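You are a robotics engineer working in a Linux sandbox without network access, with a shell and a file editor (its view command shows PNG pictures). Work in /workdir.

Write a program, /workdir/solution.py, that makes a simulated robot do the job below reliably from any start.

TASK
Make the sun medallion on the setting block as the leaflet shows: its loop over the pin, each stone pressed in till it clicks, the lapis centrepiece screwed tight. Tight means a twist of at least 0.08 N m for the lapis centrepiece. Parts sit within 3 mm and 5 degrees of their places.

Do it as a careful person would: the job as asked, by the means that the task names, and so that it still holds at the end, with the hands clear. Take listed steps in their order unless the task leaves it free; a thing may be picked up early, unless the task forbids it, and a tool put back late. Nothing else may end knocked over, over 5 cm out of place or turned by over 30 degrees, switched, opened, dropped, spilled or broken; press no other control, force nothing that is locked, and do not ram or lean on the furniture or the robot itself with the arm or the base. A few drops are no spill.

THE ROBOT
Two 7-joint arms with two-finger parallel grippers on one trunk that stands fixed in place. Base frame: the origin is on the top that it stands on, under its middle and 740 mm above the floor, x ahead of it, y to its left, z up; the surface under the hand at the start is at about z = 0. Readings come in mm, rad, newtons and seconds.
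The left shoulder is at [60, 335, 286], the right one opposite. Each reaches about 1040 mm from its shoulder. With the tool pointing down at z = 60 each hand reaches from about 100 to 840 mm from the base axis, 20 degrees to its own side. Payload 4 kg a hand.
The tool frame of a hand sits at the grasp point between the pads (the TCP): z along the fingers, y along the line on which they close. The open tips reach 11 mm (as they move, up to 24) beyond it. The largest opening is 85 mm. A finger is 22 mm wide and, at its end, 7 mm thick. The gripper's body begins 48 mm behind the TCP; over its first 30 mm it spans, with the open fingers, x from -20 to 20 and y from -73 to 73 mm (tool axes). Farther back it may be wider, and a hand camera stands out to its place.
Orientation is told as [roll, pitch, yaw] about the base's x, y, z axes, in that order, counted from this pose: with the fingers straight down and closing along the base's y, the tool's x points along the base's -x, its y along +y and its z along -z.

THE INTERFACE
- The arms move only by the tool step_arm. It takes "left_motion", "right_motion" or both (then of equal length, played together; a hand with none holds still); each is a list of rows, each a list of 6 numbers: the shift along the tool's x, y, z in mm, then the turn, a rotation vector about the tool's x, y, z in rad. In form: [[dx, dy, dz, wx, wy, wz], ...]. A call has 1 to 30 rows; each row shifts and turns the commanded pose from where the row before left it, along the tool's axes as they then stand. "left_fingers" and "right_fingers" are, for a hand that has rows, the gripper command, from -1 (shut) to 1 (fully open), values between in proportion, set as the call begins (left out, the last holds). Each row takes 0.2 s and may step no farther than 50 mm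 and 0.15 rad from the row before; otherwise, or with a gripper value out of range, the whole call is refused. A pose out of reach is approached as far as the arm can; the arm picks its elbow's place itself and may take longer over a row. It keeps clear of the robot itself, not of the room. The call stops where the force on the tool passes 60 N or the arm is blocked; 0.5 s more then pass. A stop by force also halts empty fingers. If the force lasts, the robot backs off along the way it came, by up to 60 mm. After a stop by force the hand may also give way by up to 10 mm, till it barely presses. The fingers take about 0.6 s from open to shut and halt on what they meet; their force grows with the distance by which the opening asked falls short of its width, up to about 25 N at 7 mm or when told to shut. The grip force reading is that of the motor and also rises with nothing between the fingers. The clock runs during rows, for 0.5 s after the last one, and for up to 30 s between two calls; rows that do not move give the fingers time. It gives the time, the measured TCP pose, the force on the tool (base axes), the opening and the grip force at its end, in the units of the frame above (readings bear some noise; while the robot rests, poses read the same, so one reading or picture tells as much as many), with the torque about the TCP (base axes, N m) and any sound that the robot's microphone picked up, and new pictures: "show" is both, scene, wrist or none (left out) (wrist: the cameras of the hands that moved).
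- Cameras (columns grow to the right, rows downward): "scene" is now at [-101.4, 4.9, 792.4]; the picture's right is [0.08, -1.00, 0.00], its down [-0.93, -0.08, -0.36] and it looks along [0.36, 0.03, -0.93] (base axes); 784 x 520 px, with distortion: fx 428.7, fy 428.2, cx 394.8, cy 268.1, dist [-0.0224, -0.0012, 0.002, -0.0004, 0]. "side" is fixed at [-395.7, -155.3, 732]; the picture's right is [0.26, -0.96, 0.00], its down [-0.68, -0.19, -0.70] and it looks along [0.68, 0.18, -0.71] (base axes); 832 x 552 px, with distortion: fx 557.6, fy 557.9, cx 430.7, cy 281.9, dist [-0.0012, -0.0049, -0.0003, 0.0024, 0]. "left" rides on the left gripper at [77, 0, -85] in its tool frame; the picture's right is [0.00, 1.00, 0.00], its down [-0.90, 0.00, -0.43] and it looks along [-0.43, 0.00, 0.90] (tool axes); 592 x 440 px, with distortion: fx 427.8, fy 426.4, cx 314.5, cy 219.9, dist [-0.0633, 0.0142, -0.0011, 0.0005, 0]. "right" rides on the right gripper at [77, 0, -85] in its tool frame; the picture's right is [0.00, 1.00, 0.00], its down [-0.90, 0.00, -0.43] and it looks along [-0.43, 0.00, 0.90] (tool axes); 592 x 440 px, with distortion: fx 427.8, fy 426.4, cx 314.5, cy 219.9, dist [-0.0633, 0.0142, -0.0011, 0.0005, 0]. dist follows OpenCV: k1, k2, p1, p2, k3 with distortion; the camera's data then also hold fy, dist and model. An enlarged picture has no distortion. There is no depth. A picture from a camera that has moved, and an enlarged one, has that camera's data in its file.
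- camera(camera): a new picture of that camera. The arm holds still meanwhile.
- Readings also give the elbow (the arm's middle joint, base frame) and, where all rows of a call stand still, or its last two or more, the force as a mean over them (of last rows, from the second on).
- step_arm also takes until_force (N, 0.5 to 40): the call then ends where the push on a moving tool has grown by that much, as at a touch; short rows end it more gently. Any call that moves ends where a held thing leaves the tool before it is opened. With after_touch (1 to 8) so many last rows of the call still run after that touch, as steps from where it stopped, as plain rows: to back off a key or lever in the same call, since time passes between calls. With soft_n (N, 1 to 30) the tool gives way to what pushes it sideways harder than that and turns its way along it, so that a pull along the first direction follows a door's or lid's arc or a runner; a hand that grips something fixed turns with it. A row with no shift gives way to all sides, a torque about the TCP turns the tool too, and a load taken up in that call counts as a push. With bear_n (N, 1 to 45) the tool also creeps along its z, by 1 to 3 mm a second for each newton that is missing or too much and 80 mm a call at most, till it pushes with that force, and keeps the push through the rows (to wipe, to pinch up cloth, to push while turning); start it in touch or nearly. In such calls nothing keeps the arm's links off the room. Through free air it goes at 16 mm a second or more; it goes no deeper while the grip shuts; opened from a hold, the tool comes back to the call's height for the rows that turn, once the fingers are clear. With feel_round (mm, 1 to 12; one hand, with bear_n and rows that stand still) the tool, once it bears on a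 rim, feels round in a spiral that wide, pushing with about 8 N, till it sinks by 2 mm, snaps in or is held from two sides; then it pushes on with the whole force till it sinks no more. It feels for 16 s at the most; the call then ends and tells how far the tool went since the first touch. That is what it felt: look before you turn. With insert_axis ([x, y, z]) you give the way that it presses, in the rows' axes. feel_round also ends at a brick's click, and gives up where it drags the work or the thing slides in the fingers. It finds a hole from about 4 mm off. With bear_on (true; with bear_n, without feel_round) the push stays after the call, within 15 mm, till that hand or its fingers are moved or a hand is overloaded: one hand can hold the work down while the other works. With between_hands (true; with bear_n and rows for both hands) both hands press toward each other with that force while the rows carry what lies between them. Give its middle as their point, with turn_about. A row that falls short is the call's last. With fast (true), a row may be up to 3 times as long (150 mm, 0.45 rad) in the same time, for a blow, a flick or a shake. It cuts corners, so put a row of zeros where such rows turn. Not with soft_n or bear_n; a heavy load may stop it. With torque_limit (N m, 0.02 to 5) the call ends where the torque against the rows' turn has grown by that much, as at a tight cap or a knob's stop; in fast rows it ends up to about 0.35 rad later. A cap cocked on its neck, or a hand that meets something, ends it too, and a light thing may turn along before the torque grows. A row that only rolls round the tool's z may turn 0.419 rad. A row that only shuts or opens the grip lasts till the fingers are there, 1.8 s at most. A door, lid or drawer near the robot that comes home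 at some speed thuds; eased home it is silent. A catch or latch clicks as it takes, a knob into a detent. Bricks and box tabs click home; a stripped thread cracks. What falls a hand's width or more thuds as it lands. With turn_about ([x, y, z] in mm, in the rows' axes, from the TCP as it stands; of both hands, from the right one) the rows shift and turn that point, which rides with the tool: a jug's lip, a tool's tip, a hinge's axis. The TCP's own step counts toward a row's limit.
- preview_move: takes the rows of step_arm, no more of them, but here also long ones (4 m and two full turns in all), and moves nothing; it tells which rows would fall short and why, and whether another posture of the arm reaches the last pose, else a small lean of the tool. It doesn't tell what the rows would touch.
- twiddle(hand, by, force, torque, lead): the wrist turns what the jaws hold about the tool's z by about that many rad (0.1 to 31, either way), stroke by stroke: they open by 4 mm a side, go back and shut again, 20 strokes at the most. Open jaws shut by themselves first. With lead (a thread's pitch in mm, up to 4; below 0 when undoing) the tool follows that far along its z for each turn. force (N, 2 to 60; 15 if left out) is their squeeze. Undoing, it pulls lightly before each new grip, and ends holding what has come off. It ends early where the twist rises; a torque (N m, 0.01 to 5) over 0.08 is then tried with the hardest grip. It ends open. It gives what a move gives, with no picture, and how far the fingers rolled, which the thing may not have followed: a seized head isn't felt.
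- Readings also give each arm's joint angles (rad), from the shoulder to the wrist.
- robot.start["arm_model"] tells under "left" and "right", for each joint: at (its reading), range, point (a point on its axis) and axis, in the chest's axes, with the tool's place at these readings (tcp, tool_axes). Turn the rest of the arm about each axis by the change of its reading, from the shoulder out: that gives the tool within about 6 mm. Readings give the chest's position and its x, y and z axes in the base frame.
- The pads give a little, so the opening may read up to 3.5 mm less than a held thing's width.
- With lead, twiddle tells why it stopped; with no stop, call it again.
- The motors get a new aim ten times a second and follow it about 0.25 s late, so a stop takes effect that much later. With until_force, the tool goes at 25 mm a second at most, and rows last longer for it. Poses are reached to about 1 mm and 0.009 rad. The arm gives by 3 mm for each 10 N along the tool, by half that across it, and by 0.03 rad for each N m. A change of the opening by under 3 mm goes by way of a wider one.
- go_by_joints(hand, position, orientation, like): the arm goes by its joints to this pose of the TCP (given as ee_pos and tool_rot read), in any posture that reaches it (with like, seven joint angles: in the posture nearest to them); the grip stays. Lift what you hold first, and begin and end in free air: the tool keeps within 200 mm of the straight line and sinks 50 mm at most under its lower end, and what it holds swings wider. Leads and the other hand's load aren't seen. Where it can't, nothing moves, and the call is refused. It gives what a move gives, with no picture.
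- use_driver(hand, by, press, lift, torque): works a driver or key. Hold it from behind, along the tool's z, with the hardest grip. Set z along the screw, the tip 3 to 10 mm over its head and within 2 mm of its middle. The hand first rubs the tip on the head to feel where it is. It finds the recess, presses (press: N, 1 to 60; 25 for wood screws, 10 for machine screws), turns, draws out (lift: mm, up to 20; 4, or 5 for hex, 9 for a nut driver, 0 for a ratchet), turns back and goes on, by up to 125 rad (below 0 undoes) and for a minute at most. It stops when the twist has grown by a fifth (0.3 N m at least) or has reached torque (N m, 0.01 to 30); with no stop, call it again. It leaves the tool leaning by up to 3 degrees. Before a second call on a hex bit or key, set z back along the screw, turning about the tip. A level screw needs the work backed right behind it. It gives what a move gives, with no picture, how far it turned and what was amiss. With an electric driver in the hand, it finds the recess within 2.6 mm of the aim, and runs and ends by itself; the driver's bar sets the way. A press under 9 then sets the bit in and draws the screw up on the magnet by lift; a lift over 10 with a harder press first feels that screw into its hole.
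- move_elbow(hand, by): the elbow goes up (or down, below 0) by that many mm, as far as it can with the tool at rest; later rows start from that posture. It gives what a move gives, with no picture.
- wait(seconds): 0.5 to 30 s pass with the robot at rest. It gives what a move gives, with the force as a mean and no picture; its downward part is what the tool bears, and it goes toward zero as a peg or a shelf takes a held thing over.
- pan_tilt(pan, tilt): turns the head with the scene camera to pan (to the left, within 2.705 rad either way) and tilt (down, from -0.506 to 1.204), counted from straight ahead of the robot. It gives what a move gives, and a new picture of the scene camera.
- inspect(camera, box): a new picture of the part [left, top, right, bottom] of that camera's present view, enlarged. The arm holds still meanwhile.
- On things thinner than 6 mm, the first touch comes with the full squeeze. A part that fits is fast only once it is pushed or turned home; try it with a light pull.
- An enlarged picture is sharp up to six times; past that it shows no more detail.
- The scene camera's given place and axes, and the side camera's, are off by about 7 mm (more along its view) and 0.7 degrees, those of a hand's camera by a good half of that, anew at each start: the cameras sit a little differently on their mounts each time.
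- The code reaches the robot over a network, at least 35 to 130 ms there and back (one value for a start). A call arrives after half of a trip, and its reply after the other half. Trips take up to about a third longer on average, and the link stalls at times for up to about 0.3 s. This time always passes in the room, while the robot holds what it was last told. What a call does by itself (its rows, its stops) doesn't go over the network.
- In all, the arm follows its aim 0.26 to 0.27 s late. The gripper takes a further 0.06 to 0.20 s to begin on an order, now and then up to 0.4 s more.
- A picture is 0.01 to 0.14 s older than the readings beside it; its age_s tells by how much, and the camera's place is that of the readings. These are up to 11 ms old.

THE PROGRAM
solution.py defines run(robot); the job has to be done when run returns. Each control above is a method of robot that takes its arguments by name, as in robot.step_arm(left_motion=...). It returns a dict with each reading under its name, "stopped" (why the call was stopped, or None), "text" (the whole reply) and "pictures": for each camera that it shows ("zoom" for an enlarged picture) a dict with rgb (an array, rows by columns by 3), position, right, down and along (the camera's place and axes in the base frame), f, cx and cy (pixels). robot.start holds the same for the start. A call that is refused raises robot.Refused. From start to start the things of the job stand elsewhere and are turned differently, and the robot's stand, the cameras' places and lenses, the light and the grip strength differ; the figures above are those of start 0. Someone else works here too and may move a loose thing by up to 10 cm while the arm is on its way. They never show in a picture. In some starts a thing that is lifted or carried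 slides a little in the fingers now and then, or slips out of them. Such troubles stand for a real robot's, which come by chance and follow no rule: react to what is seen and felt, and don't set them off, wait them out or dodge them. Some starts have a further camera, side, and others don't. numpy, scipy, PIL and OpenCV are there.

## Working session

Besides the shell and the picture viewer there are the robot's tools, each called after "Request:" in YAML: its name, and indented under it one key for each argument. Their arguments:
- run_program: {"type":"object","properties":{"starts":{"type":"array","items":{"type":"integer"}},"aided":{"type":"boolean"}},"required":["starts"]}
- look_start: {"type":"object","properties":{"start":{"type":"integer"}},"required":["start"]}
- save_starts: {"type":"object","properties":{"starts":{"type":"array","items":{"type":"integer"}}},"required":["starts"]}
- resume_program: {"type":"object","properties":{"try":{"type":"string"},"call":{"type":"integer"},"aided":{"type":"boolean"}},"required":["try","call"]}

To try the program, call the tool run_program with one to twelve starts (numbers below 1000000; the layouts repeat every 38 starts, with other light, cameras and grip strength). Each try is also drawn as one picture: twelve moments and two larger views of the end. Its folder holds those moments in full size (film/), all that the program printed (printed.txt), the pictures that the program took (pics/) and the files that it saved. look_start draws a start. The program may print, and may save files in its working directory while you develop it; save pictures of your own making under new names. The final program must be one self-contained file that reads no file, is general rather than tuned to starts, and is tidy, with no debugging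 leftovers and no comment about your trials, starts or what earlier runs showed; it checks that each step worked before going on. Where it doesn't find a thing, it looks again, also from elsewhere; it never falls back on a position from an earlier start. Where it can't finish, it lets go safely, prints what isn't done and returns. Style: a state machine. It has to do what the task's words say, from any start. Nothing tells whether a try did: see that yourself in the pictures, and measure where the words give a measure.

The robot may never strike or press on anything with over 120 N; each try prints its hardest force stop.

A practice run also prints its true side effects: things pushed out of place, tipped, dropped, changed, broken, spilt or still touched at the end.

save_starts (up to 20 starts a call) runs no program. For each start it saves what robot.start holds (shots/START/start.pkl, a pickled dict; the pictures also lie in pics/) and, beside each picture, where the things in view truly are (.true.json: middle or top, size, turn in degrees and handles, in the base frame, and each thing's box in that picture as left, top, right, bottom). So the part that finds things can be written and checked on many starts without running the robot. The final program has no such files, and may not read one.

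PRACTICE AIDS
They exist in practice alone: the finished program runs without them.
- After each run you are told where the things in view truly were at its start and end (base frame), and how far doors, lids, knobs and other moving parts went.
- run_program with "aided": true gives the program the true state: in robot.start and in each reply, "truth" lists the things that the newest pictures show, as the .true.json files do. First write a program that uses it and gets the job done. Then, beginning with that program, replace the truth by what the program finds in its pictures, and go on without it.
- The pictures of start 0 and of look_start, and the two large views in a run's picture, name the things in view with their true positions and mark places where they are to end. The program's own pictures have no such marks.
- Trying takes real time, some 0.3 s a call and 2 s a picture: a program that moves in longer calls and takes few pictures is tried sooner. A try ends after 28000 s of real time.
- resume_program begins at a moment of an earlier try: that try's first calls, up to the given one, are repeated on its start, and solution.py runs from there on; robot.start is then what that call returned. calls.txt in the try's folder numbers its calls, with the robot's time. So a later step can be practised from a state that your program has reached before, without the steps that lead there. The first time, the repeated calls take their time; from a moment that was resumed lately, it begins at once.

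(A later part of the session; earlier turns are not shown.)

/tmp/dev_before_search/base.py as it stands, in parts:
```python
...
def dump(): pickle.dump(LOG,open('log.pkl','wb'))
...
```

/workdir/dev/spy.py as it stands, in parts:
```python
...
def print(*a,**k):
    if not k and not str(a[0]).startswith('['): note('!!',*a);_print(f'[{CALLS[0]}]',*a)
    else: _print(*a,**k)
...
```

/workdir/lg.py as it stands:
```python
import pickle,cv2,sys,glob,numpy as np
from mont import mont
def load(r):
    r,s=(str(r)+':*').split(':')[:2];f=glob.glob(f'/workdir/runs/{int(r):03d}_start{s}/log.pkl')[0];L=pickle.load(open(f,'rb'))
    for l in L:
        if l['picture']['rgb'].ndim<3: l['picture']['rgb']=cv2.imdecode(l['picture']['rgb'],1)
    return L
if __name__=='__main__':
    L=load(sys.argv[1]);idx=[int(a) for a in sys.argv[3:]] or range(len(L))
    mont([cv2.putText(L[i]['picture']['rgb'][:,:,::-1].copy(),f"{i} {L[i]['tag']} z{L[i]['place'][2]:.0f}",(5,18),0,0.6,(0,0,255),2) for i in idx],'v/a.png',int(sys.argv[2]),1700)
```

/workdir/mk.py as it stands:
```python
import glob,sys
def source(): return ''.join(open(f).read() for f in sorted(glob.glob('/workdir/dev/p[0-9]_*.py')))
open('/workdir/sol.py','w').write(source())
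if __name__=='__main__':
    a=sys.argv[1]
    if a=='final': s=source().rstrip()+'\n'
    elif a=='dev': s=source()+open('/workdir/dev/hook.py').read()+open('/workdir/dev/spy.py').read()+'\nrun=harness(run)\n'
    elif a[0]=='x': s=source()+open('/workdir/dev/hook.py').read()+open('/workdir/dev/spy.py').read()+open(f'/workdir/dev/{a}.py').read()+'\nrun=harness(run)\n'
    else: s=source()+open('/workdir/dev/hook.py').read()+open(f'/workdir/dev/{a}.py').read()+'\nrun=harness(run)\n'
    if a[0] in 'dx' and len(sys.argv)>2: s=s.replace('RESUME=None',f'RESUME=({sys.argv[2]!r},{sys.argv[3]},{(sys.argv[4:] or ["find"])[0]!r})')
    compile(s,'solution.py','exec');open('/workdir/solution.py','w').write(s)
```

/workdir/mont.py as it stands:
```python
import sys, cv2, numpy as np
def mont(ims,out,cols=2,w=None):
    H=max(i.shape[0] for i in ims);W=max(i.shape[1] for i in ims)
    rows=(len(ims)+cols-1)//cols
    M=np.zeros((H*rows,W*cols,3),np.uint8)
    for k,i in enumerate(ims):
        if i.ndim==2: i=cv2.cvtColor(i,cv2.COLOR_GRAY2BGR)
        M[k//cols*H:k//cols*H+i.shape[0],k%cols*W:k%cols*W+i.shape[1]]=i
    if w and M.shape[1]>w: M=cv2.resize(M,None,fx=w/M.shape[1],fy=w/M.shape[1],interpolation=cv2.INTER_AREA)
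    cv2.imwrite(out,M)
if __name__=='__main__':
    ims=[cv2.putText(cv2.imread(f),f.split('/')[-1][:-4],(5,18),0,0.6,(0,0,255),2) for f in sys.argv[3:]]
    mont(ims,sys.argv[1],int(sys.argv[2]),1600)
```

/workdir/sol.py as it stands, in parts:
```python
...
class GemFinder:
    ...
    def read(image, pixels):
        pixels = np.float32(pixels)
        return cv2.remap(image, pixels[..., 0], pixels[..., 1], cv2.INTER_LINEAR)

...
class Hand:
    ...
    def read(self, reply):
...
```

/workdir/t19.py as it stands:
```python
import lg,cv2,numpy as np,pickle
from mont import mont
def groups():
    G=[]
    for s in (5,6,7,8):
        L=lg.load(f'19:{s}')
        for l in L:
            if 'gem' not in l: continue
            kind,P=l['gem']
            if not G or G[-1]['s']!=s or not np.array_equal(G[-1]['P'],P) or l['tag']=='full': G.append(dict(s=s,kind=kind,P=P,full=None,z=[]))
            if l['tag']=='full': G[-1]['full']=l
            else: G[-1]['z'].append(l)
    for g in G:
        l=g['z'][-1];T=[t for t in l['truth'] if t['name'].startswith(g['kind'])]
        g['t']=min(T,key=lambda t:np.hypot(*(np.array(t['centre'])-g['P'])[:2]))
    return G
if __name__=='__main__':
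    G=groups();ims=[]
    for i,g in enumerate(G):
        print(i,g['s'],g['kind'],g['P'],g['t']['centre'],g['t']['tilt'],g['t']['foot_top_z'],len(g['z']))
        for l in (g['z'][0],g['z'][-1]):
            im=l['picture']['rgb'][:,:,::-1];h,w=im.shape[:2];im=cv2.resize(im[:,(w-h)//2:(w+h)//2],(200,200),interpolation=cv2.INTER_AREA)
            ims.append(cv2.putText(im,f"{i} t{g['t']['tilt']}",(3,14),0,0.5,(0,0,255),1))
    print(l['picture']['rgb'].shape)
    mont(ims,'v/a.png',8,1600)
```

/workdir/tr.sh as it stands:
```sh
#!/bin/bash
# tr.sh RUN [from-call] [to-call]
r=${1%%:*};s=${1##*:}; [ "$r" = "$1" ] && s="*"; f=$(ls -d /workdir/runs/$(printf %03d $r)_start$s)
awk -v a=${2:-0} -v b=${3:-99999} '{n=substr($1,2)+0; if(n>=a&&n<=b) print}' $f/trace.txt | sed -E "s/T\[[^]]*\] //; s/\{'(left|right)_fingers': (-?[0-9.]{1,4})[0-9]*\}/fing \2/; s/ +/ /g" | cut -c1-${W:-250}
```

Request:
run_program:
  starts: [0,14,16,18,22,23,26,28,29,30,31,32]

```text
start 0: the program ran to its end; ended at 596 s after 268 calls; force stops 0; side effects: none; picture: runs/025_start0/film.png
truly, at the start (base frame, mm): brass sun plate middle [306.0, 257.0, 10.0], turned -35.0 degrees; carnelian stone middle [164.0, 55.0, 7.0], turned 174.0 degrees; carnelian stone middle [139.0, -226.0, 7.0], turned 55.0 degrees; howlite stone middle [-111.0, -10.0, 7.0], turned -24.0 degrees; howlite stone middle [345.0, 89.0, 7.0], turned 174.0 degrees; turquoise stone middle [154.0, -279.0, 7.0], turned -158.0 degrees; turquoise stone middle [214.0, -47.0, 7.0], turned -6.0 degrees; amethyst stone middle [137.0, -68.0, 7.0], turned 160.0 degrees; amethyst stone middle [241.0, -76.0, 7.0], turned 67.0 degrees; lapis centrepiece middle [102.0, 171.0, 10.0], turned -88.0 degrees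; leaflet middle [419.0, -133.0, 133.0], turned -134.0 degrees
truly, at the end (base frame, mm): brass sun plate middle [284.0, 21.0, 56.0], turned -135.0 degrees; carnelian stone middle [317.0, 8.0, 56.0], turned 175.0 degrees; carnelian stone middle [298.0, -12.0, 56.0], turned 116.0 degrees; howlite stone middle [270.0, -12.0, 56.0], turned -38.0 degrees; howlite stone middle [317.0, 36.0, 56.0], turned -126.0 degrees; turquoise stone middle [250.0, 7.0, 56.0], turned -17.0 degrees; turquoise stone middle [297.0, 55.0, 56.0], turned -66.0 degrees; amethyst stone middle [269.0, 55.0, 56.0], turned -109.0 degrees; amethyst stone middle [250.0, 35.0, 56.0], turned 90.0 degrees; lapis centrepiece middle [284.0, 22.0, 69.0], turned -42.0 degrees
[267] The medallion is finished.
[268] calls 268 pics 69 sim 595.5 real 549 cpu 36

start 14: the program ran to its end; ended at 455 s after 195 calls; force stops 0; side effects: none; picture: runs/025_start14/film.png
truly, at the start (base frame, mm): brass sun plate middle [430.0, 210.0, 10.0], turned -83.0 degrees; carnelian stone middle [237.0, 80.0, 7.0], turned 7.0 degrees; carnelian stone middle [332.0, -205.0, 7.0], turned 62.0 degrees; howlite stone middle [346.0, 56.0, 7.0], turned 45.0 degrees; howlite stone middle [282.0, 28.0, 7.0], turned -18.0 degrees; turquoise stone middle [265.0, -230.0, 7.0], turned 131.0 degrees; turquoise stone middle [421.0, -39.0, 7.0], turned 29.0 degrees; amethyst stone middle [341.0, -2.0, 7.0], turned -173.0 degrees; amethyst stone middle [474.0, -115.0, 7.0], turned 164.0 degrees; lapis centrepiece middle [259.0, 270.0, 10.0], turned 127.0 degrees; leaflet middle [629.0, 55.0, 133.0], turned -88.0 degrees
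truly, at the end (base frame, mm): brass sun plate middle [436.0, 66.0, 56.0], turned -90.0 degrees; carnelian stone middle [469.0, 80.0, 56.0], turned 22.0 degrees; carnelian stone middle [469.0, 52.0, 56.0], turned 32.0 degrees; howlite stone middle [450.0, 99.0, 56.0], turned 30.0 degrees; howlite stone middle [450.0, 32.0, 56.0], turned 19.0 degrees; turquoise stone middle [422.0, 99.0, 56.0], turned -169.0 degrees; turquoise stone middle [422.0, 32.0, 56.0], turned -61.0 degrees; amethyst stone middle [402.0, 80.0, 56.0], turned -83.0 degrees; amethyst stone middle [402.0, 52.0, 56.0], turned -144.0 degrees; lapis centrepiece middle [436.0, 66.0, 69.0], turned 114.0 degrees
[194] The medallion is finished.
[195] calls 195 pics 44 sim 455.3 real 437 cpu 18

start 16: the program ran to its end; ended at 511 s after 209 calls; force stops 0; side effects: none; picture: runs/025_start16/film.png
truly, at the start (base frame, mm): brass sun plate middle [383.0, 408.0, 10.0], turned 92.0 degrees; carnelian stone middle [296.0, -112.0, 7.0], turned -77.0 degrees; carnelian stone middle [148.0, 249.0, 7.0], turned 169.0 degrees; howlite stone middle [375.0, 291.0, 7.0], turned 100.0 degrees; howlite stone middle [254.0, -85.0, 7.0], turned -23.0 degrees; turquoise stone middle [312.0, 28.0, 7.0], turned 137.0 degrees; turquoise stone middle [214.0, -126.0, 7.0], turned 112.0 degrees; amethyst stone middle [187.0, -28.0, 7.0], turned 100.0 degrees; amethyst stone middle [252.0, 53.0, 7.0], turned -15.0 degrees; lapis centrepiece middle [247.0, 240.0, 10.0], turned -12.0 degrees; leaflet middle [513.0, 93.0, 133.0], turned -90.0 degrees
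truly, at the end (base frame, mm): brass sun plate middle [336.0, 166.0, 56.0], turned -91.0 degrees; carnelian stone middle [369.0, 152.0, 56.0], turned 50.0 degrees; carnelian stone middle [370.0, 179.0, 56.0], turned 123.0 degrees; howlite stone middle [349.0, 132.0, 56.0], turned 167.0 degrees; howlite stone middle [350.0, 199.0, 56.0], turned 13.0 degrees; turquoise stone middle [321.0, 132.0, 56.0], turned 76.0 degrees; turquoise stone middle [322.0, 200.0, 56.0], turned 156.0 degrees; amethyst stone middle [302.0, 152.0, 56.0], turned 151.0 degrees; amethyst stone middle [302.0, 180.0, 56.0], turned 74.0 degrees; lapis centrepiece middle [336.0, 166.0, 69.0], turned 128.0 degrees
[208] The medallion is finished.
[209] calls 209 pics 49 sim 511.1 real 478 cpu 19

start 18: the program ran to its end; ended at 639 s after 279 calls; force stops 0; side effects: none; picture: runs/025_start18/film.png
truly, at the start (base frame, mm): brass sun plate middle [353.0, 254.0, 10.0], turned 178.0 degrees; carnelian stone middle [273.0, 64.0, 7.0], turned 173.0 degrees; carnelian stone middle [344.0, -82.0, 7.0], turned -120.0 degrees; howlite stone middle [310.0, -179.0, 7.0], turned 70.0 degrees; howlite stone middle [307.0, -277.0, 7.0], turned -100.0 degrees; turquoise stone middle [501.0, -262.0, 7.0], turned -32.0 degrees; turquoise stone middle [142.0, -257.0, 7.0], turned -65.0 degrees; amethyst stone middle [357.0, -191.0, 7.0], turned 45.0 degrees; amethyst stone middle [381.0, 123.0, 7.0], turned -140.0 degrees; lapis centrepiece middle [206.0, 144.0, 10.0], turned 161.0 degrees; leaflet middle [581.0, 40.0, 133.0], turned -95.0 degrees
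truly, at the end (base frame, mm): brass sun plate middle [385.0, 16.0, 56.0], turned -90.0 degrees; carnelian stone middle [419.0, 30.0, 56.0], turned 157.0 degrees; carnelian stone middle [419.0, 2.0, 56.0], turned -135.0 degrees; howlite stone middle [399.0, 49.0, 56.0], turned 138.0 degrees; howlite stone middle [399.0, -18.0, 56.0], turned 82.0 degrees; turquoise stone middle [371.0, 49.0, 56.0], turned 59.0 degrees; turquoise stone middle [371.0, -18.0, 56.0], turned -139.0 degrees; amethyst stone middle [352.0, 2.0, 56.0], turned 113.0 degrees; amethyst stone middle [351.0, 30.0, 56.0], turned 168.0 degrees; lapis centrepiece middle [385.0, 16.0, 69.0], turned -93.0 degrees
[103] Setback: the left arm was stopped: stopped (left hand): the held thing left the tool; the commanded pose is now the measured one
[278] The medallion is finished.
[279] calls 279 pics 62 sim 639.4 real 588 cpu 26

start 22: the program ran to its end; ended at 477 s after 191 calls; force stops 0; side effects: none; picture: runs/025_start22/film.png
truly, at the start (base frame, mm): brass sun plate middle [312.0, 188.0, 10.0], turned 175.0 degrees; carnelian stone middle [333.0, -137.0, 7.0], turned -57.0 degrees; carnelian stone middle [361.0, 33.0, 7.0], turned -4.0 degrees; howlite stone middle [253.0, -251.0, 7.0], turned 129.0 degrees; howlite stone middle [435.0, -234.0, 7.0], turned 61.0 degrees; turquoise stone middle [460.0, -328.0, 7.0], turned 22.0 degrees; turquoise stone middle [344.0, -59.0, 7.0], turned -52.0 degrees; amethyst stone middle [293.0, -86.0, 7.0], turned -46.0 degrees; amethyst stone middle [224.0, -56.0, 7.0], turned 133.0 degrees; lapis centrepiece middle [453.0, -127.0, 10.0], turned 155.0 degrees; leaflet middle [616.0, -1.0, 133.0], turned -90.0 degrees
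truly, at the end (base frame, mm): brass sun plate middle [436.0, -34.0, 56.0], turned -90.0 degrees; carnelian stone middle [469.0, -48.0, 56.0], turned -87.0 degrees; carnelian stone middle [469.0, -20.0, 56.0], turned 131.0 degrees; howlite stone middle [449.0, -1.0, 56.0], turned -154.0 degrees; howlite stone middle [450.0, -68.0, 56.0], turned 114.0 degrees; turquoise stone middle [422.0, -68.0, 56.0], turned 113.0 degrees; turquoise stone middle [421.0, -1.0, 56.0], turned -37.0 degrees; amethyst stone middle [402.0, -20.0, 56.0], turned -135.0 degrees; amethyst stone middle [402.0, -48.0, 56.0], turned -173.0 degrees; lapis centrepiece middle [435.0, -34.0, 69.0], turned -39.0 degrees
[190] The medallion is finished.
[191] calls 191 pics 44 sim 477.2 real 446 cpu 18

start 23: the program ran to its end; ended at 459 s after 199 calls; force stops 0; side effects: none; picture: runs/025_start23/film.png
truly, at the start (base frame, mm): brass sun plate middle [269.0, 188.0, 10.0], turned 12.0 degrees; carnelian stone middle [494.0, 75.0, 7.0], turned 104.0 degrees; carnelian stone middle [446.0, -195.0, 7.0], turned -63.0 degrees; howlite stone middle [301.0, -72.0, 7.0], turned 76.0 degrees; howlite stone middle [295.0, 53.0, 7.0], turned 166.0 degrees; turquoise stone middle [387.0, -220.0, 7.0], turned -126.0 degrees; turquoise stone middle [346.0, -120.0, 7.0], turned -150.0 degrees; amethyst stone middle [423.0, -353.0, 7.0], turned 29.0 degrees; amethyst stone middle [338.0, 16.0, 7.0], turned -172.0 degrees; lapis centrepiece middle [401.0, 107.0, 10.0], turned 115.0 degrees; leaflet middle [635.0, -35.0, 133.0], turned -92.0 degrees
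truly, at the end (base frame, mm): brass sun plate middle [436.0, -34.0, 56.0], turned -90.0 degrees; carnelian stone middle [469.0, -48.0, 56.0], turned 60.0 degrees; carnelian stone middle [469.0, -20.0, 56.0], turned -122.0 degrees; howlite stone middle [450.0, -1.0, 56.0], turned 106.0 degrees; howlite stone middle [450.0, -68.0, 56.0], turned 46.0 degrees; turquoise stone middle [422.0, -68.0, 56.0], turned 175.0 degrees; turquoise stone middle [422.0, -1.0, 56.0], turned -150.0 degrees; amethyst stone middle [402.0, -48.0, 56.0], turned 82.0 degrees; amethyst stone middle [402.0, -20.0, 56.0], turned -82.0 degrees; lapis centrepiece middle [436.0, -34.0, 69.0], turned 101.0 degrees
[198] The medallion is finished.
[199] calls 199 pics 49 sim 458.5 real 439 cpu 19

start 26: the program ran to its end; ended at 453 s after 200 calls; force stops 0; side effects: none; picture: runs/025_start26/film.png
truly, at the start (base frame, mm): brass sun plate middle [380.0, 274.0, 10.0], turned -54.0 degrees; carnelian stone middle [432.0, -195.0, 7.0], turned 54.0 degrees; carnelian stone middle [368.0, -160.0, 7.0], turned -68.0 degrees; howlite stone middle [389.0, -244.0, 7.0], turned -35.0 degrees; howlite stone middle [439.0, -121.0, 7.0], turned 119.0 degrees; turquoise stone middle [517.0, -143.0, 7.0], turned -47.0 degrees; turquoise stone middle [364.0, -96.0, 7.0], turned 12.0 degrees; amethyst stone middle [472.0, -176.0, 7.0], turned 138.0 degrees; amethyst stone middle [512.0, -234.0, 7.0], turned 108.0 degrees; lapis centrepiece middle [302.0, -119.0, 10.0], turned -109.0 degrees; leaflet middle [642.0, -52.0, 133.0], turned -89.0 degrees
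truly, at the end (base frame, mm): brass sun plate middle [436.0, -34.0, 56.0], turned -90.0 degrees; carnelian stone middle [469.0, -48.0, 56.0], turned 24.0 degrees; carnelian stone middle [469.0, -20.0, 56.0], turned 23.0 degrees; howlite stone middle [450.0, -68.0, 56.0], turned 10.0 degrees; howlite stone middle [450.0, -1.0, 56.0], turned 15.0 degrees; turquoise stone middle [422.0, -68.0, 56.0], turned -107.0 degrees; turquoise stone middle [422.0, -1.0, 56.0], turned -1.0 degrees; amethyst stone middle [402.0, -21.0, 56.0], turned -132.0 degrees; amethyst stone middle [402.0, -48.0, 56.0], turned 86.0 degrees; lapis centrepiece middle [436.0, -34.0, 69.0], turned -153.0 degrees
[199] The medallion is finished.
[200] calls 200 pics 50 sim 453.0 real 426 cpu 19

start 28: the program ran to its end; ended at 502 s after 203 calls; force stops 0; side effects: none; picture: runs/025_start28/film.png
truly, at the start (base frame, mm): brass sun plate middle [343.0, 266.0, 10.0], turned 76.0 degrees; carnelian stone middle [395.0, -285.0, 7.0], turned -74.0 degrees; carnelian stone middle [434.0, 89.0, 7.0], turned 135.0 degrees; howlite stone middle [201.0, -204.0, 7.0], turned 36.0 degrees; howlite stone middle [437.0, -266.0, 7.0], turned -72.0 degrees; turquoise stone middle [503.0, -374.0, 7.0], turned -127.0 degrees; turquoise stone middle [253.0, -188.0, 7.0], turned 99.0 degrees; amethyst stone middle [328.0, -381.0, 7.0], turned 90.0 degrees; amethyst stone middle [443.0, -133.0, 7.0], turned -12.0 degrees; lapis centrepiece middle [322.0, -22.0, 10.0], turned -58.0 degrees; leaflet middle [609.0, 42.0, 133.0], turned -89.0 degrees
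truly, at the end (base frame, mm): brass sun plate middle [436.0, -34.0, 56.0], turned -91.0 degrees; carnelian stone middle [469.0, -49.0, 56.0], turned -104.0 degrees; carnelian stone middle [470.0, -21.0, 56.0], turned 150.0 degrees; howlite stone middle [449.0, -68.0, 56.0], turned 79.0 degrees; howlite stone middle [450.0, -1.0, 56.0], turned 2.0 degrees; turquoise stone middle [421.0, -68.0, 56.0], turned -113.0 degrees; turquoise stone middle [422.0, 0.0, 56.0], turned 112.0 degrees; amethyst stone middle [402.0, -19.0, 56.0], turned 6.0 degrees; amethyst stone middle [402.0, -47.0, 56.0], turned -6.0 degrees; lapis centrepiece middle [436.0, -34.0, 69.0], turned 175.0 degrees
[202] The medallion is finished.
[203] calls 203 pics 45 sim 501.8 real 472 cpu 18

start 29: the program ran to its end; ended at 477 s after 213 calls; force stops 0; side effects: none; picture: runs/025_start29/film.png
truly, at the start (base frame, mm): brass sun plate middle [380.0, 297.0, 10.0], turned -67.0 degrees; carnelian stone middle [176.0, -38.0, 7.0], turned -38.0 degrees; carnelian stone middle [258.0, 227.0, 7.0], turned -79.0 degrees; howlite stone middle [4.0, -139.0, 7.0], turned 29.0 degrees; howlite stone middle [169.0, 53.0, 7.0], turned -165.0 degrees; turquoise stone middle [186.0, -103.0, 7.0], turned -17.0 degrees; turquoise stone middle [238.0, -60.0, 7.0], turned 61.0 degrees; amethyst stone middle [156.0, -176.0, 7.0], turned -47.0 degrees; amethyst stone middle [276.0, 129.0, 7.0], turned 120.0 degrees; lapis centrepiece middle [335.0, 137.0, 10.0], turned 103.0 degrees; leaflet middle [438.0, -109.0, 133.0], turned -135.0 degrees
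truly, at the end (base frame, mm): brass sun plate middle [284.0, 21.0, 56.0], turned -135.0 degrees; carnelian stone middle [298.0, -12.0, 56.0], turned -83.0 degrees; carnelian stone middle [317.0, 8.0, 56.0], turned -139.0 degrees; howlite stone middle [270.0, -13.0, 56.0], turned 53.0 degrees; howlite stone middle [317.0, 35.0, 56.0], turned 106.0 degrees; turquoise stone middle [250.0, 7.0, 56.0], turned 102.0 degrees; turquoise stone middle [297.0, 55.0, 56.0], turned -14.0 degrees; amethyst stone middle [250.0, 35.0, 56.0], turned -10.0 degrees; amethyst stone middle [269.0, 55.0, 56.0], turned 37.0 degrees; lapis centrepiece middle [283.0, 21.0, 69.0], turned -152.0 degrees
[40] Setback: the left hand didn't get there: stopped in row 3 (left hand): the held thing left the tool; the commanded pose is now the measured one
[212] The medallion is finished.
[213] calls 213 pics 47 sim 477.0 real 466 cpu 18

start 30: the program ran to its end; ended at 624 s after 312 calls; force stops 0; side effects: none; picture: runs/025_start30/film.png
truly, at the start (base frame, mm): brass sun plate middle [267.0, 257.0, 10.0], turned -42.0 degrees; carnelian stone middle [377.0, -63.0, 7.0], turned -169.0 degrees; carnelian stone middle [215.0, -75.0, 7.0], turned -86.0 degrees; howlite stone middle [433.0, 149.0, 7.0], turned -37.0 degrees; howlite stone middle [339.0, -238.0, 7.0], turned -34.0 degrees; turquoise stone middle [474.0, -210.0, 7.0], turned -70.0 degrees; turquoise stone middle [473.0, -56.0, 7.0], turned 84.0 degrees; amethyst stone middle [496.0, -171.0, 7.0], turned 71.0 degrees; amethyst stone middle [451.0, -128.0, 7.0], turned 116.0 degrees; lapis centrepiece middle [343.0, 118.0, 10.0], turned -146.0 degrees; leaflet middle [620.0, 45.0, 133.0],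 turned -90.0 degrees
truly, at the end (base frame, mm): brass sun plate middle [436.0, 65.0, 56.0], turned -89.0 degrees; carnelian stone middle [469.0, 79.0, 56.0], turned -123.0 degrees; carnelian stone middle [470.0, 51.0, 56.0], turned -123.0 degrees; howlite stone middle [450.0, 31.0, 56.0], turned 69.0 degrees; howlite stone middle [449.0, 99.0, 56.0], turned 56.0 degrees; turquoise stone middle [422.0, 31.0, 56.0], turned -35.0 degrees; turquoise stone middle [421.0, 98.0, 56.0], turned 100.0 degrees; amethyst stone middle [402.0, 51.0, 56.0], turned 34.0 degrees; amethyst stone middle [402.0, 78.0, 56.0], turned 42.0 degrees; lapis centrepiece middle [436.0, 65.0, 69.0], turned 5.0 degrees
[155] Setback: there is no room to grip the howlite
[236] Setback: the right arm was stopped: stopped (right hand): the held thing left the tool; the commanded pose is now the measured one
[311] The medallion is finished.
[312] calls 312 pics 101 sim 623.9 real 571 cpu 37

start 31: the program ran to its end; ended at 343 s after 321 calls; force stops 0; side effects: none; picture: runs/025_start31/film.png
truly, at the start (base frame, mm): brass sun plate middle [417.0, 207.0, 10.0], turned 75.0 degrees; carnelian stone middle [253.0, 214.0, 7.0], turned -175.0 degrees; carnelian stone middle [455.0, -80.0, 7.0], turned -124.0 degrees; howlite stone middle [343.0, 69.0, 7.0], turned -161.0 degrees; howlite stone middle [222.0, 55.0, 7.0], turned 112.0 degrees; turquoise stone middle [261.0, 102.0, 7.0], turned -150.0 degrees; turquoise stone middle [184.0, 51.0, 7.0], turned 25.0 degrees; amethyst stone middle [342.0, -117.0, 7.0], turned 7.0 degrees; amethyst stone middle [199.0, -207.0, 7.0], turned -28.0 degrees; lapis centrepiece middle [443.0, -22.0, 10.0], turned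 134.0 degrees; leaflet middle [638.0, 77.0, 133.0], turned -91.0 degrees
truly, at the end (base frame, mm): brass sun plate middle [417.0, 207.0, 10.0], turned 75.0 degrees; carnelian stone middle [253.0, 214.0, 7.0], turned -175.0 degrees; carnelian stone middle [455.0, -80.0, 7.0], turned -124.0 degrees; howlite stone middle [343.0, 69.0, 7.0], turned -161.0 degrees; howlite stone middle [222.0, 55.0, 7.0], turned 112.0 degrees; turquoise stone middle [261.0, 102.0, 7.0], turned -150.0 degrees; turquoise stone middle [184.0, 51.0, 7.0], turned 25.0 degrees; amethyst stone middle [342.0, -117.0, 7.0], turned 7.0 degrees; amethyst stone middle [199.0, -207.0, 7.0], turned -28.0 degrees; lapis centrepiece middle [443.0, -22.0, 10.0], turned 134.0 degrees
[320] Stopping: the plate can't be brought to its place
[320] Not done: plate, carnelian, carnelian, howlite, howlite, turquoise, turquoise, amethyst, amethyst, lapis
[321] calls 321 pics 154 sim 343.3 real 389 cpu 59

start 32: the program ran to its end; ended at 516 s after 207 calls; force stops 0; side effects: none; picture: runs/025_start32/film.png
truly, at the start (base frame, mm): brass sun plate middle [297.0, 187.0, 10.0], turned -146.0 degrees; carnelian stone middle [261.0, -92.0, 7.0], turned -22.0 degrees; carnelian stone middle [287.0, -32.0, 7.0], turned -153.0 degrees; howlite stone middle [389.0, -394.0, 7.0], turned 135.0 degrees; howlite stone middle [340.0, -170.0, 7.0], turned 84.0 degrees; turquoise stone middle [309.0, -125.0, 7.0], turned -15.0 degrees; turquoise stone middle [224.0, -143.0, 7.0], turned -148.0 degrees; amethyst stone middle [174.0, -355.0, 7.0], turned 175.0 degrees; amethyst stone middle [242.0, -30.0, 7.0], turned 69.0 degrees; lapis centrepiece middle [176.0, 18.0, 10.0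], turned 15.0 degrees; leaflet middle [573.0, -36.0, 133.0], turned -89.0 degrees
truly, at the end (base frame, mm): brass sun plate middle [385.0, -85.0, 56.0], turned -90.0 degrees; carnelian stone middle [418.0, -99.0, 56.0], turned -51.0 degrees; carnelian stone middle [418.0, -71.0, 56.0], turned -33.0 degrees; howlite stone middle [398.0, -118.0, 56.0], turned 90.0 degrees; howlite stone middle [398.0, -51.0, 56.0], turned 174.0 degrees; turquoise stone middle [371.0, -119.0, 56.0], turned -67.0 degrees; turquoise stone middle [370.0, -51.0, 56.0], turned -13.0 degrees; amethyst stone middle [351.0, -99.0, 56.0], turned 146.0 degrees; amethyst stone middle [350.0, -71.0, 56.0], turned 160.0 degrees; lapis centrepiece middle [384.0, -85.0, 69.0], turned 77.0 degrees
[206] The medallion is finished.
[207] calls 207 pics 50 sim 515.9 real 482 cpu 19
```

```bash
cd /workdir && W=230 ./tr.sh 025:31 1 110
```

```text
ls: cannot access '/workdir/runs/021_start31': No such file or directory
awk: fatal: cannot open file `/trace.txt' for reading: No such file or directory
```

View /workdir/runs/025_start31/film.png

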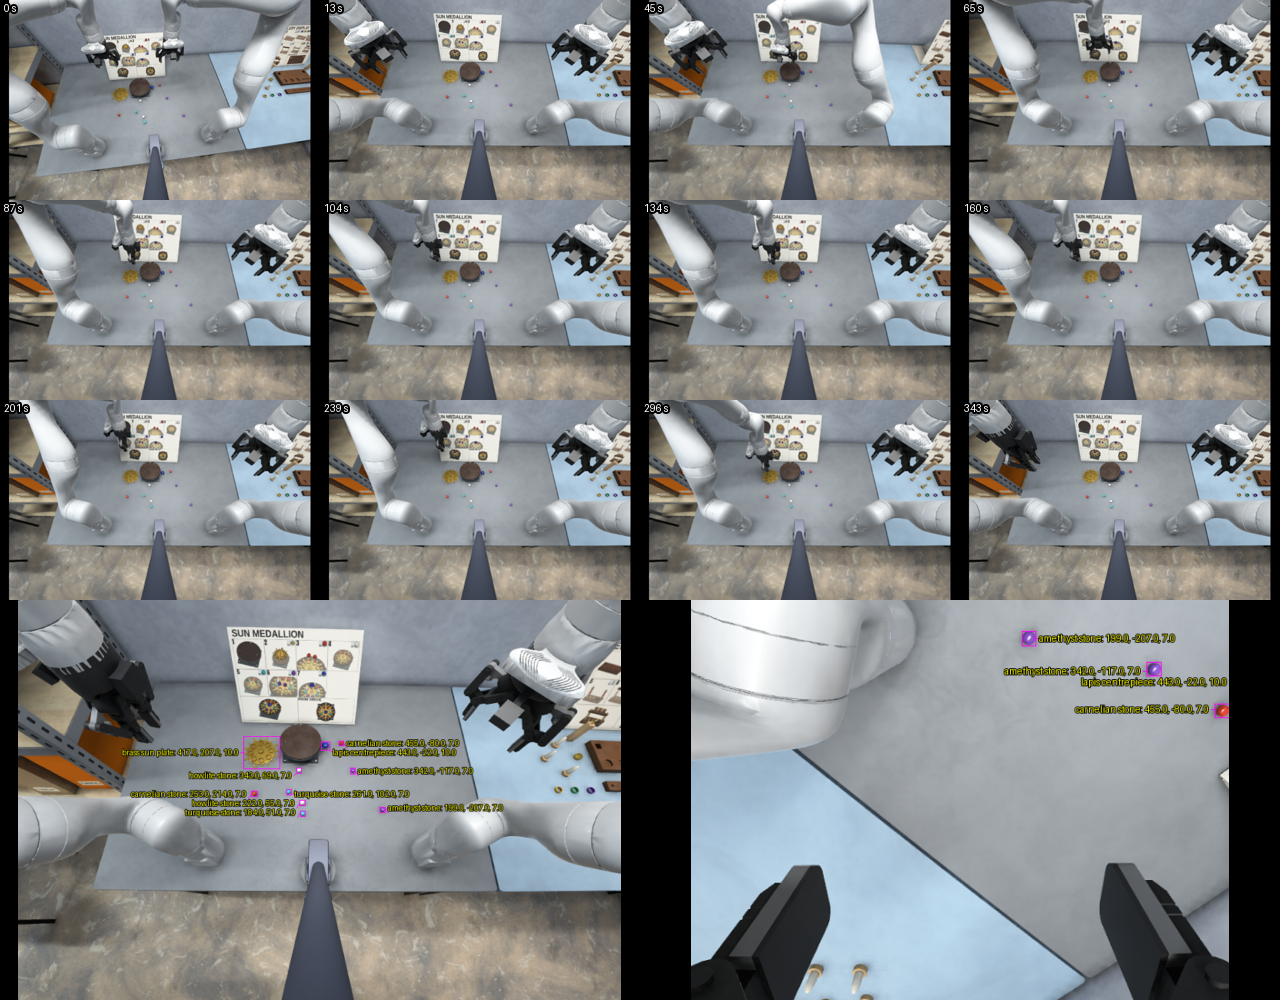

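```bash
cd /workdir && cat tr.sh; W=230 ./tr.sh 25:31 1 60
```

```text
#!/bin/bash
# tr.sh RUN [from-call] [to-call]
r=${1%%:*};s=${1##*:}; [ "$r" = "$1" ] && s="*"; f=$(ls -d /workdir/runs/$(printf %03d $r)_start$s)
awk -v a=${2:-0} -v b=${3:-99999} '{n=substr($1,2)+0; if(n>=a&&n<=b) print}' $f/trace.txt | sed -E "s/T\[[^]]*\] //; s/\{'(left|right)_fingers': (-?[0-9.]{1,4})[0-9]*\}/fing \2/; s/ +/ /g" | cut -c1-${W:-250}
[1] step_ l t1.6 p[275.4, 248.4, 430.5] r[-0.002, -0.005, 0.002] F[0.5, 0.1, 0.1] g85.5/0.1 q7 2.916 
[2] step_ r t3.8 p[264.5, -221.4, 427.7] r[0.0, -0.002, 0.0] F[0.4, -1.0, -0.7] g85.2/0.1 q7 2.859 
[3] pic 0 head
[3] > find_block [426. 72. 46.]
[3] > find_leaflet [533.78 88.93 0. ] -2.1
[3] == look_from_head ('plate', None) False
[4] go_by l t8.8 p[185.4, 298.2, 440.1] r[0.004, 0.0, 0.782] F[-1.0, -0.2, 0.4] g85.5/0.0 q7 1.99 
[5] go_by r t12.1 p[185.9, -298.4, 440.3] r[0.0, -0.005, -0.784] F[1.0, -0.5, 0.7] g85.2/0.1 q7 1.988 
[6] pic 1 head
[6] > find_leaflet [532.58 88.1 0. ] -2.2
[6] > find_gems ((carnelian [445.28 -68.14 0. ]) (carnelian [250.53 220.78 0. ]) (amethyst [ 194.34 -192.3 0. ]) (amethyst [ 334.84 -104.29 0. ]) (lapis [435.92 -11.9 0. ]) (turquoise [181.61 60.91 0. ]) (turquoise [256.82 110.2 0
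[6] > find_plate ([411.5 213.5 0. ] 2.094 0.001)
[6] == calibrate ('plate', None)
[7] go_by r t27.5 p[389.4, 39.1, 185.0] r[0.002, 0.002, 1.874] F[0.4, 0.6, -0.8] g85.2/0.1 q7 -2.084 
[8] step_ r t28.3 p[389.5, 39.1, 185.2] r[0.002, 0.002, 1.874] F[-0.5, 0.2, -0.6] g85.2/0.0 q7 -2.084 
[9] pic 2 look_at_block
[9] > find_block [441. 63. 46.]
[10] go_by r t33.1 p[436.6, 88.0, 130.2] r[0.0, -0.002, -3.04] F[-0.1, 0.4, -0.5] g85.2/0.2 q7 -0.745 
[11] step_ r t33.8 p[436.5, 87.9, 130.1] r[0.0, -0.002, -3.042] F[0.1, 0.0, 0.1] g85.2/0.1 q7 -0.747 
[12] pic 3 look_at_block
[13] go_by r t38.6 p[398.0, 90.3, 195.3] r[-0.002, 0.002, -1.644] F[0.4, 0.5, 0.3] g85.2/0.2 q7 0.59 
[14] step_ r t39.4 p[397.9, 90.3, 195.1] r[-0.002, 0.002, -1.644] F[-0.1, 0.4, -0.5] g85.2/0.1 q7 0.59 
[15] pic 4 look_at_block
[16] go_by r t44.6 p[447.5, 87.0, 134.8] r[0.0, 0.002, -0.239] F[-0.6, 0.3, 0.5] g85.2/0.1 q7 2.07 
[17] step_ r t45.4 p[447.4, 87.1, 135.0] r[0.0, 0.002, -0.239] F[0.0, 0.3, 0.2] g85.2/0.1 q7 2.07 
[18] pic 5 look_at_block
[18] > fit_mount ([2.61 2. 1.34 0.01 0.01 0.01] [435.34 65.19 46. ] 0.75)
[18] > find_pins (-0.004 2.691)
[18] > find_gems ((carnelian [253.65 215.5 0. ]) (lapis [442.95 -21.51 0. ]) (howlite [219.45 57.41 0. ]) (howlite [341.1 71.2 0. ]) (howlite [360.66 218.12 0. ]) (None [488.65 7.51 0. ]) (None [382.38 9.98 0. ]))
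[18] > find_gems ((lapis [441.84 -30.16 0. ]) (turquoise [260.85 102.63 0. ]))
[18] > find_gems ((carnelian [454.82 -80.18 0. ]) (amethyst [ 342.04 -116.13 0. ]) (turquoise [261.76 102.5 0. ]) (howlite [220.47 54.62 0. ]) (howlite [341.42 68.24 0. ]) (None [381.79 118.31 0. ]) (None [490.38 122.42 0. ]))
[18] > find_gems ((carnelian [454.95 -79.04 0. ]))
[18] == calibrate ('plate', None)
[19] go_by r t50.2 p[185.5, -297.9, 439.9] r[0.003, -0.002, -0.778] F[-0.6, -0.2, -0.4] g85.2/0.1 q7 1.986 
[20] go_by l t53.6 p[398.3, 98.2, 184.9] r[0.004, 0.002, 0.433] F[0.7, 0.0, 0.5] g85.5/0.1 q7 2.1 
[21] step_ l t54.4 p[398.2, 98.0, 185.0] r[0.003, 0.002, 0.424] F[-0.2, 0.1, -0.2] g85.5/0.1 q7 2.107 
[22] pic 6 look_at_block
[23] go_by l t59.2 p[459.3, 73.3, 129.6] r[0.002, 0.0, 1.824] F[0.5, -0.8, -0.5] g85.5/0.1 q7 0.745 
[24] step_ l t60.0 p[459.3, 73.4, 129.9] r[0.002, 0.002, 1.824] F[-0.3, -0.2, -0.1] g85.5/0.0 q7 0.745 
[25] pic 7 look_at_block
[26] go_by l t64.7 p[455.1, 112.0, 195.1] r[0.002, 0.003, -3.058] F[1.5, -0.2, -0.8] g85.5/0.0 q7 -0.574 
[27] step_ l t65.5 p[455.1, 111.9, 194.9] r[0.002, 0.004, -3.06] F[0.2, -0.8, 0.0] g85.5/0.0 q7 -0.572 
[28] pic 8 look_at_block
[29] go_by l t70.6 p[460.2, 63.4, 134.9] r[-0.002, 0.0, -1.657] F[1.0, 0.2, 0.3] g85.5/0.1 q7 -2.053 
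[30] step_ l t71.4 p[460.3, 63.5, 135.0] r[-0.002, 0.0, -1.657] F[0.0, 0.1, -0.1] g85.5/0.1 q7 -2.053 
[31] pic 9 look_at_block
[31] > fit_mount ([-3.63 -0.66 2.52 -0.01 0. -0. ] [435.29 65.11 46. ] 0.684)
[31] > find_pins (0.002 2.625)
[31] > find_gems ((carnelian [455.87 -79.08 0. ]) (lapis [444.67 -25.45 0. ]) (howlite [343. 69.16 0. ]) (None [379.7 12.26 0. ]))
[31] > find_gems ((None [494.13 19.08 0. ]))
[31] > find_gems ((lapis [442.48 -29.34 0. ]) (turquoise [261.09 101.51 0. ]) (howlite [218.56 53.78 0. ]) (None [494.79 11.23 0. ]))
[31] > find_gems ((carnelian [455.24 -79.4 0. ]) (amethyst [ 344.23 -116.76 0. ]) (howlite [339.55 67.78 0. ]) (None [494.22 114.28 0. ]))
[31] == approach ('plate', None)
[31] > choose_grip left [420.84 206.69 28.48] [ 0. 0. -90.] gap 27.0
[32] step_ l t75.1 p[460.3, 63.5, 135.0] r[-0.002, 0.0, -1.657] F[0.0, -0.2, -0.3] g26.8/0.1 q7 -2.053 fing -0.36 
[33] go_by l t76.9 p[420.6, 206.8, 109.0] r[0.0, -0.002, -1.571] F[0.4, -0.8, 0.0] g26.8/0.0 q7 -1.868 
[34] pic 10 look_round
[34] > find_gems ()
[34] > find_plate ([417.34 207.69 0. ] 2.862 0.007)
[34] == peer_at ('plate', None) [415.04 205.07 0. ]
[35] go_by l t78.5 p[415.4, 219.6, 159.0] r[0.002, 0.0, -1.571] F[-0.8, 0.4, 1.0] g26.8/0.1 q7 -1.864 
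[36] pic 11 look_round
[36] > find_gems ((carnelian [253.77 213.42 0. ]) (turquoise [260.84 104.31 0. ]) (howlite [369.29 181.63 0. ]))
[36] > find_plate ([417.54 207.57 0. ] 2.88 0.006)
[36] == approach ('plate', None)
[36] > choose_grip left [417.54 207.57 28.48] [ 0. 0. -90.] gap 27.0
[37] go_by l t80.3 p[417.2, 207.9, 108.7] r[-0.002, 0.002, -1.571] F[0.5, -0.1, 0.8] g26.8/0.0 q7 -1.888 
[38] pic 12 look_round
[38] > find_gems ()
[38] > find_plate ([417.54 207.07 0. ] -1.047 0.004)
[38] == peer_at ('plate', None) [415.04 205.07 0. ]
[39] go_by l t81.9 p[415.3, 220.2, 158.3] r[0.0, 0.0, -1.571] F[-0.1, -0.6, -0.1] g26.8/0.0 q7 -1.857 
[40] pic 13 look_round
[40] > find_gems ((carnelian [253.7 213.17 0. ]) (turquoise [260.28 104.98 0. ]) (howlite [369.24 181.31 0. ]))
[40] > find_plate ([417.54 207.57 0. ] 2.88 0.004)
[40] == approach ('plate', None)
[40] > choose_grip left [417.54 207.57 28.48] [ 0. 0. -90.] gap 27.0
[41] go_by l t83.6 p[417.8, 207.4, 108.2] r[-0.002, 0.002, -1.572] F[-0.7, -0.7, 0.4] g26.8/0.1 q7 -1.881 
[42] pic 14 look_round
[42] > find_gems ()
[42] > find_plate ([417.04 207.07 0. ] 2.88 0.019)
[42] > fit_plate ([417.34 206.28 0. ] [ 0. 0. 165.09] 0.975)
[42] == peer_at ('plate', None) [454.97 245.14 0. ]
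[43] go_by l t85.3 p[455.2, 260.0, 159.1] r[-0.002, 0.0, -1.572] F[0.4, 0.1, -0.2] g26.8/0.0 q7 -1.721 
[44] pic 15 look_round
[44] > find_gems ((carnelian [258.77 214.6 0. ]))
[44] > find_plate ([418.47 207.14 0. ] 2.88 0.024)
[44] > fit_plate ([417.45 206.99 0. ] [ 0. 0. 165.08] 0.879)
[44] == peer_at ('plate', None) [435.15 145.11 0. ]
[45] go_by l t87.3 p[435.3, 159.7, 158.7] r[0.0, 0.002, -1.572] F[-0.2, 0.5, 0.7] g26.8/0.0 q7 -1.983 
[46] pic 16 look_round
[46] > find_gems ((turquoise [261.66 101.54 0. ]) (howlite [341.05 66.64 0. ]))
[46] > find_plate None
[46] == peer_at ('plate', None) [535.04 205.29 0. ]
[47] go_by l t89.2 p[535.1, 220.6, 158.1] r[-0.003, 0.0, -1.571] F[0.3, -0.2, 0.9] g26.8/0.1 q7 -1.765 
[48] pic 17 look_round
[48] > find_gems ()
[48] > find_plate ([417.54 206.29 0. ] 2.88 0.035)
[48] > fit_plate ([417.5 206.7 0. ] [ 0. 0. 165.06] 0.912)
[48] == peer_at ('plate', None) [535. 225.29 0. ]
[49] go_by l t90.6 p[535.1, 239.8, 158.7] r[0.0, 0.0, -1.572] F[-0.5, 0.4, 0.2] g26.8/0.1 q7 -1.74 
[50] pic 18 look_round
[50] > find_gems ((None [384.17 129.38 0. ]))
[50] > find_plate ([417.5 206.29 0. ] 2.88 0.036)
[50] > fit_plate ([417.62 206.26 0. ] [ 0. 0. 165.11] 0.894)
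[50] == approach ('plate', None)
[50] > choose_grip left [417.62 206.26 28.48] [ 0. 0. -90.] gap 27.0
[51] go_by l t93.0 p[417.9, 206.1, 108.8] r[0.002, 0.002, -1.572] F[0.7, -0.3, 0.0] g26.8/0.0 q7 -1.881 
[52] pic 19 look_round
[52] > find_gems ()
[52] > find_plate ([417.12 206.26 0. ] 2.88 0.017)
[52] > fit_plate ([417.27 206.3 0. ] [ 0. 0. 165.07] 0.94)
[52] == peer_at ('plate', None) [454.97 245.14 0. ]
[53] go_by l t94.9 p[455.1, 259.9, 158.9] r[0.0, 0.0, -1.571] F[-0.3, -0.6, -0.5] g26.8/0.1 q7 -1.719 
[54] pic 20 look_round
[54] > find_gems ((carnelian [258.73 214.47 0. ]))
[54] > find_plate None
[54] == peer_at ('plate', None) [435.15 145.11 0. ]
[55] go_by l t96.8 p[435.1, 159.8, 158.3] r[0.0, 0.003, -1.572] F[0.2, -0.2, 0.2] g26.8/0.0 q7 -1.979 
[56] pic 21 look_round
[56] > find_gems ((turquoise [261.38 101.41 0. ]) (howlite [340.88 66.4 0. ]))
[56] > find_plate None
[56] == peer_at ('plate', None) [535.04 205.29 0. ]
[57] go_by l t98.7 p[535.5, 220.3, 157.8] r[-0.002, 0.0, -1.571] F[-0.3, -0.8, -0.1] g26.8/0.0 q7 -1.78 
[58] pic 22 look_round
[58] > find_gems ()
[58] > find_plate ([416.04 207.29 0. ] 2.897 0.019)
[58] > fit_plate ([417.67 206.32 0. ] [ 0. 0. 165.07] 0.863)
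[58] == peer_at ('plate', None) [535. 225.29 0. ]
[59] go_by l t100.2 p[535.3, 240.4, 158.8] r[0.0, 0.0, -1.571] F[0.3, 0.0, 0.2] g26.8/0.0 q7 -1.737 
[60] pic 23 look_round
[60] > find_gems ((None [384.57 129.48 0. ]))
[60] > find_plate ([417.5 206.29 0. ] 2.88 0.032)
[60] > fit_plate ([417.68 206.62 0. ] [ 0. 0. 165.07] 0.903)
[60] == approach ('plate', None)
[60] > choose_grip left [417.68 206.62 28.48] [ 0. 0. -90.] gap 27.0
```

```bash
cd /workdir && python3 lg.py 25:31 2 10 11 12 14 && cat t20.py | head -20
```

```text
import mk,time,sys
from sol import *
from t19 import groups,mont
np.set_printoptions(precision=2,suppress=True,linewidth=200)
def view(l):
    v=View(l['picture'],l['mount'])
    for h in finger_hulls(l['gap'],1.0): v.hide(l['place']+h@l['axes'].T)
    return v
def draw(v,kind,m,a,txt):
    im=v.rgb[:,:,::-1].copy();S=GemShape(v,kind,m,a)
    for p in S.edges: cv2.circle(im,tuple(np.int32(np.round(p))),2,(0,255,0),-1)
    c=np.int32(v.project(m));r=int(1.7*gem_profile(kind)[2,0]*v.focal[0]/np.linalg.norm(m-v.origin))
    im=cv2.resize(cv2.getRectSubPix(im,(2*r,2*r),tuple(map(float,c))),(200,200),interpolation=cv2.INTER_AREA)
    return cv2.putText(im,txt,(3,14),0,0.5,(0,0,255),1)
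if __name__=='__main__':
  G=groups();ims=[];rng=np.random.default_rng(0)
  for i,g in enumerate(G):
    V=[view(l) for l in g['z']];near=g['P']+np.r_[rng.uniform(-4,4,2),0];o=f"{i} {g['kind'][:4]} t{g['t']['tilt']}";t0=time.time()
    for sel in ([0],[-1],[0,1][:len(V)]):
        m,a,sc,k=pose_gem([V[j] for j in sel],g['kind'],near,True)
```

View /workdir/v/a.png

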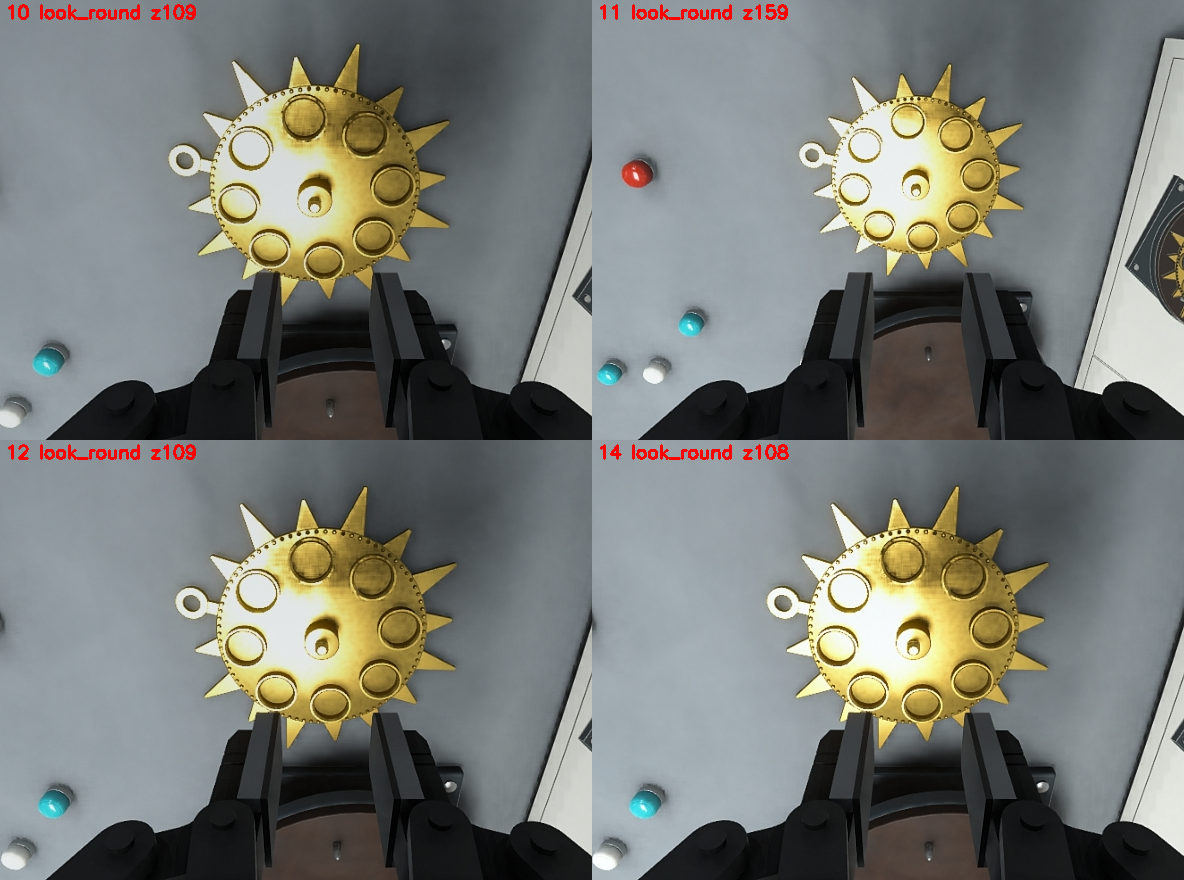

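```bash
cd /workdir && cat lg.py && cat > t36.py <<'E'
import mk,glob,pickle,sys,re
from sol import *
from t20 import view
np.set_printoptions(precision=2,suppress=True,linewidth=200)
def load(f):
    L=pickle.load(open(f+'/log.pkl','rb'))
    for l in L:
        if l['picture']['rgb'].ndim<3: l['picture']['rgb']=cv2.imdecode(l['picture']['rgb'],1)
    return L
def plate_pics():
    out=[]
    for f in sorted(glob.glob('runs/02[2-5]_start*')):
        try: T=open(f+'/trace.txt').read().split('\n')
        except: continue
        L=None;pic=None;n=0
        for t in T:
            m=re.search(r'pic (\d+) (\w+)',t)
            if m: pic=(int(m[1]),m[2])
            if '> find_plate (' in t and pic[1]=='look_round' and n<8:
                L=L or load(f);l=L[pic[0]];n+=1
                x=[float(a) for a in re.findall(r'-?\d+\.?\d*',t.split('find_plate')[1])]
                out.append((f,pic[0],l,np.array(x[:3]),x[3],x[4]))
    return out
if __name__=='__main__':
    P=plate_pics();pickle.dump(P,open('/tmp/platepics.pkl','wb'));print(len(P))
    print(np.sort([p[5] for p in P]))
    l=[p for p in P if p[0].endswith('31')][0][2];print(l['picture']['rgb'][150:172:3,168:200:4].reshape(-1,3)[::3].T)
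E
python3 t36.py
```

```text
import pickle,cv2,sys,glob,numpy as np
from mont import mont
def load(r):
    r,s=(str(r)+':*').split(':')[:2];f=glob.glob(f'/workdir/runs/{int(r):03d}_start{s}/log.pkl')[0];L=pickle.load(open(f,'rb'))
    for l in L:
        if l['picture']['rgb'].ndim<3: l['picture']['rgb']=cv2.imdecode(l['picture']['rgb'],1)
    return L
if __name__=='__main__':
    L=load(sys.argv[1]);idx=[int(a) for a in sys.argv[3:]] or range(len(L))
    mont([cv2.putText(L[i]['picture']['rgb'][:,:,::-1].copy(),f"{i} {L[i]['tag']} z{L[i]['place'][2]:.0f}",(5,18),0,0.6,(0,0,255),2) for i in idx],'v/a.png',int(sys.argv[2]),1700)
51
[0.   0.   0.   0.01 0.01 0.01 0.01 0.02 0.02 0.02 0.02 0.02 0.02 0.02 0.02 0.02 0.02 0.02 0.02 0.02 0.02 0.02 0.02 0.02 0.02 0.02 0.02 0.02 0.02 0.02 0.02 0.03 0.03 0.03 0.03 0.03 0.03 0.03 0.03
 0.03 0.03 0.03 0.03 0.03 0.03 0.03 0.04 0.04 0.04 0.04 0.04]
[[129 215 217 215 110 223 188 125 162  99 106 214 109 214 221 103 134 210 220 134 215 217]
 [133 218 219 219 109 222 187 124 160  99 104 219 111 218 223 101 139 208 222 137 218 216]
 [131 215 214 211  89 209 162 114 132  91  81 212 105 217 209  88 139 183 211 133 213 199]]
```

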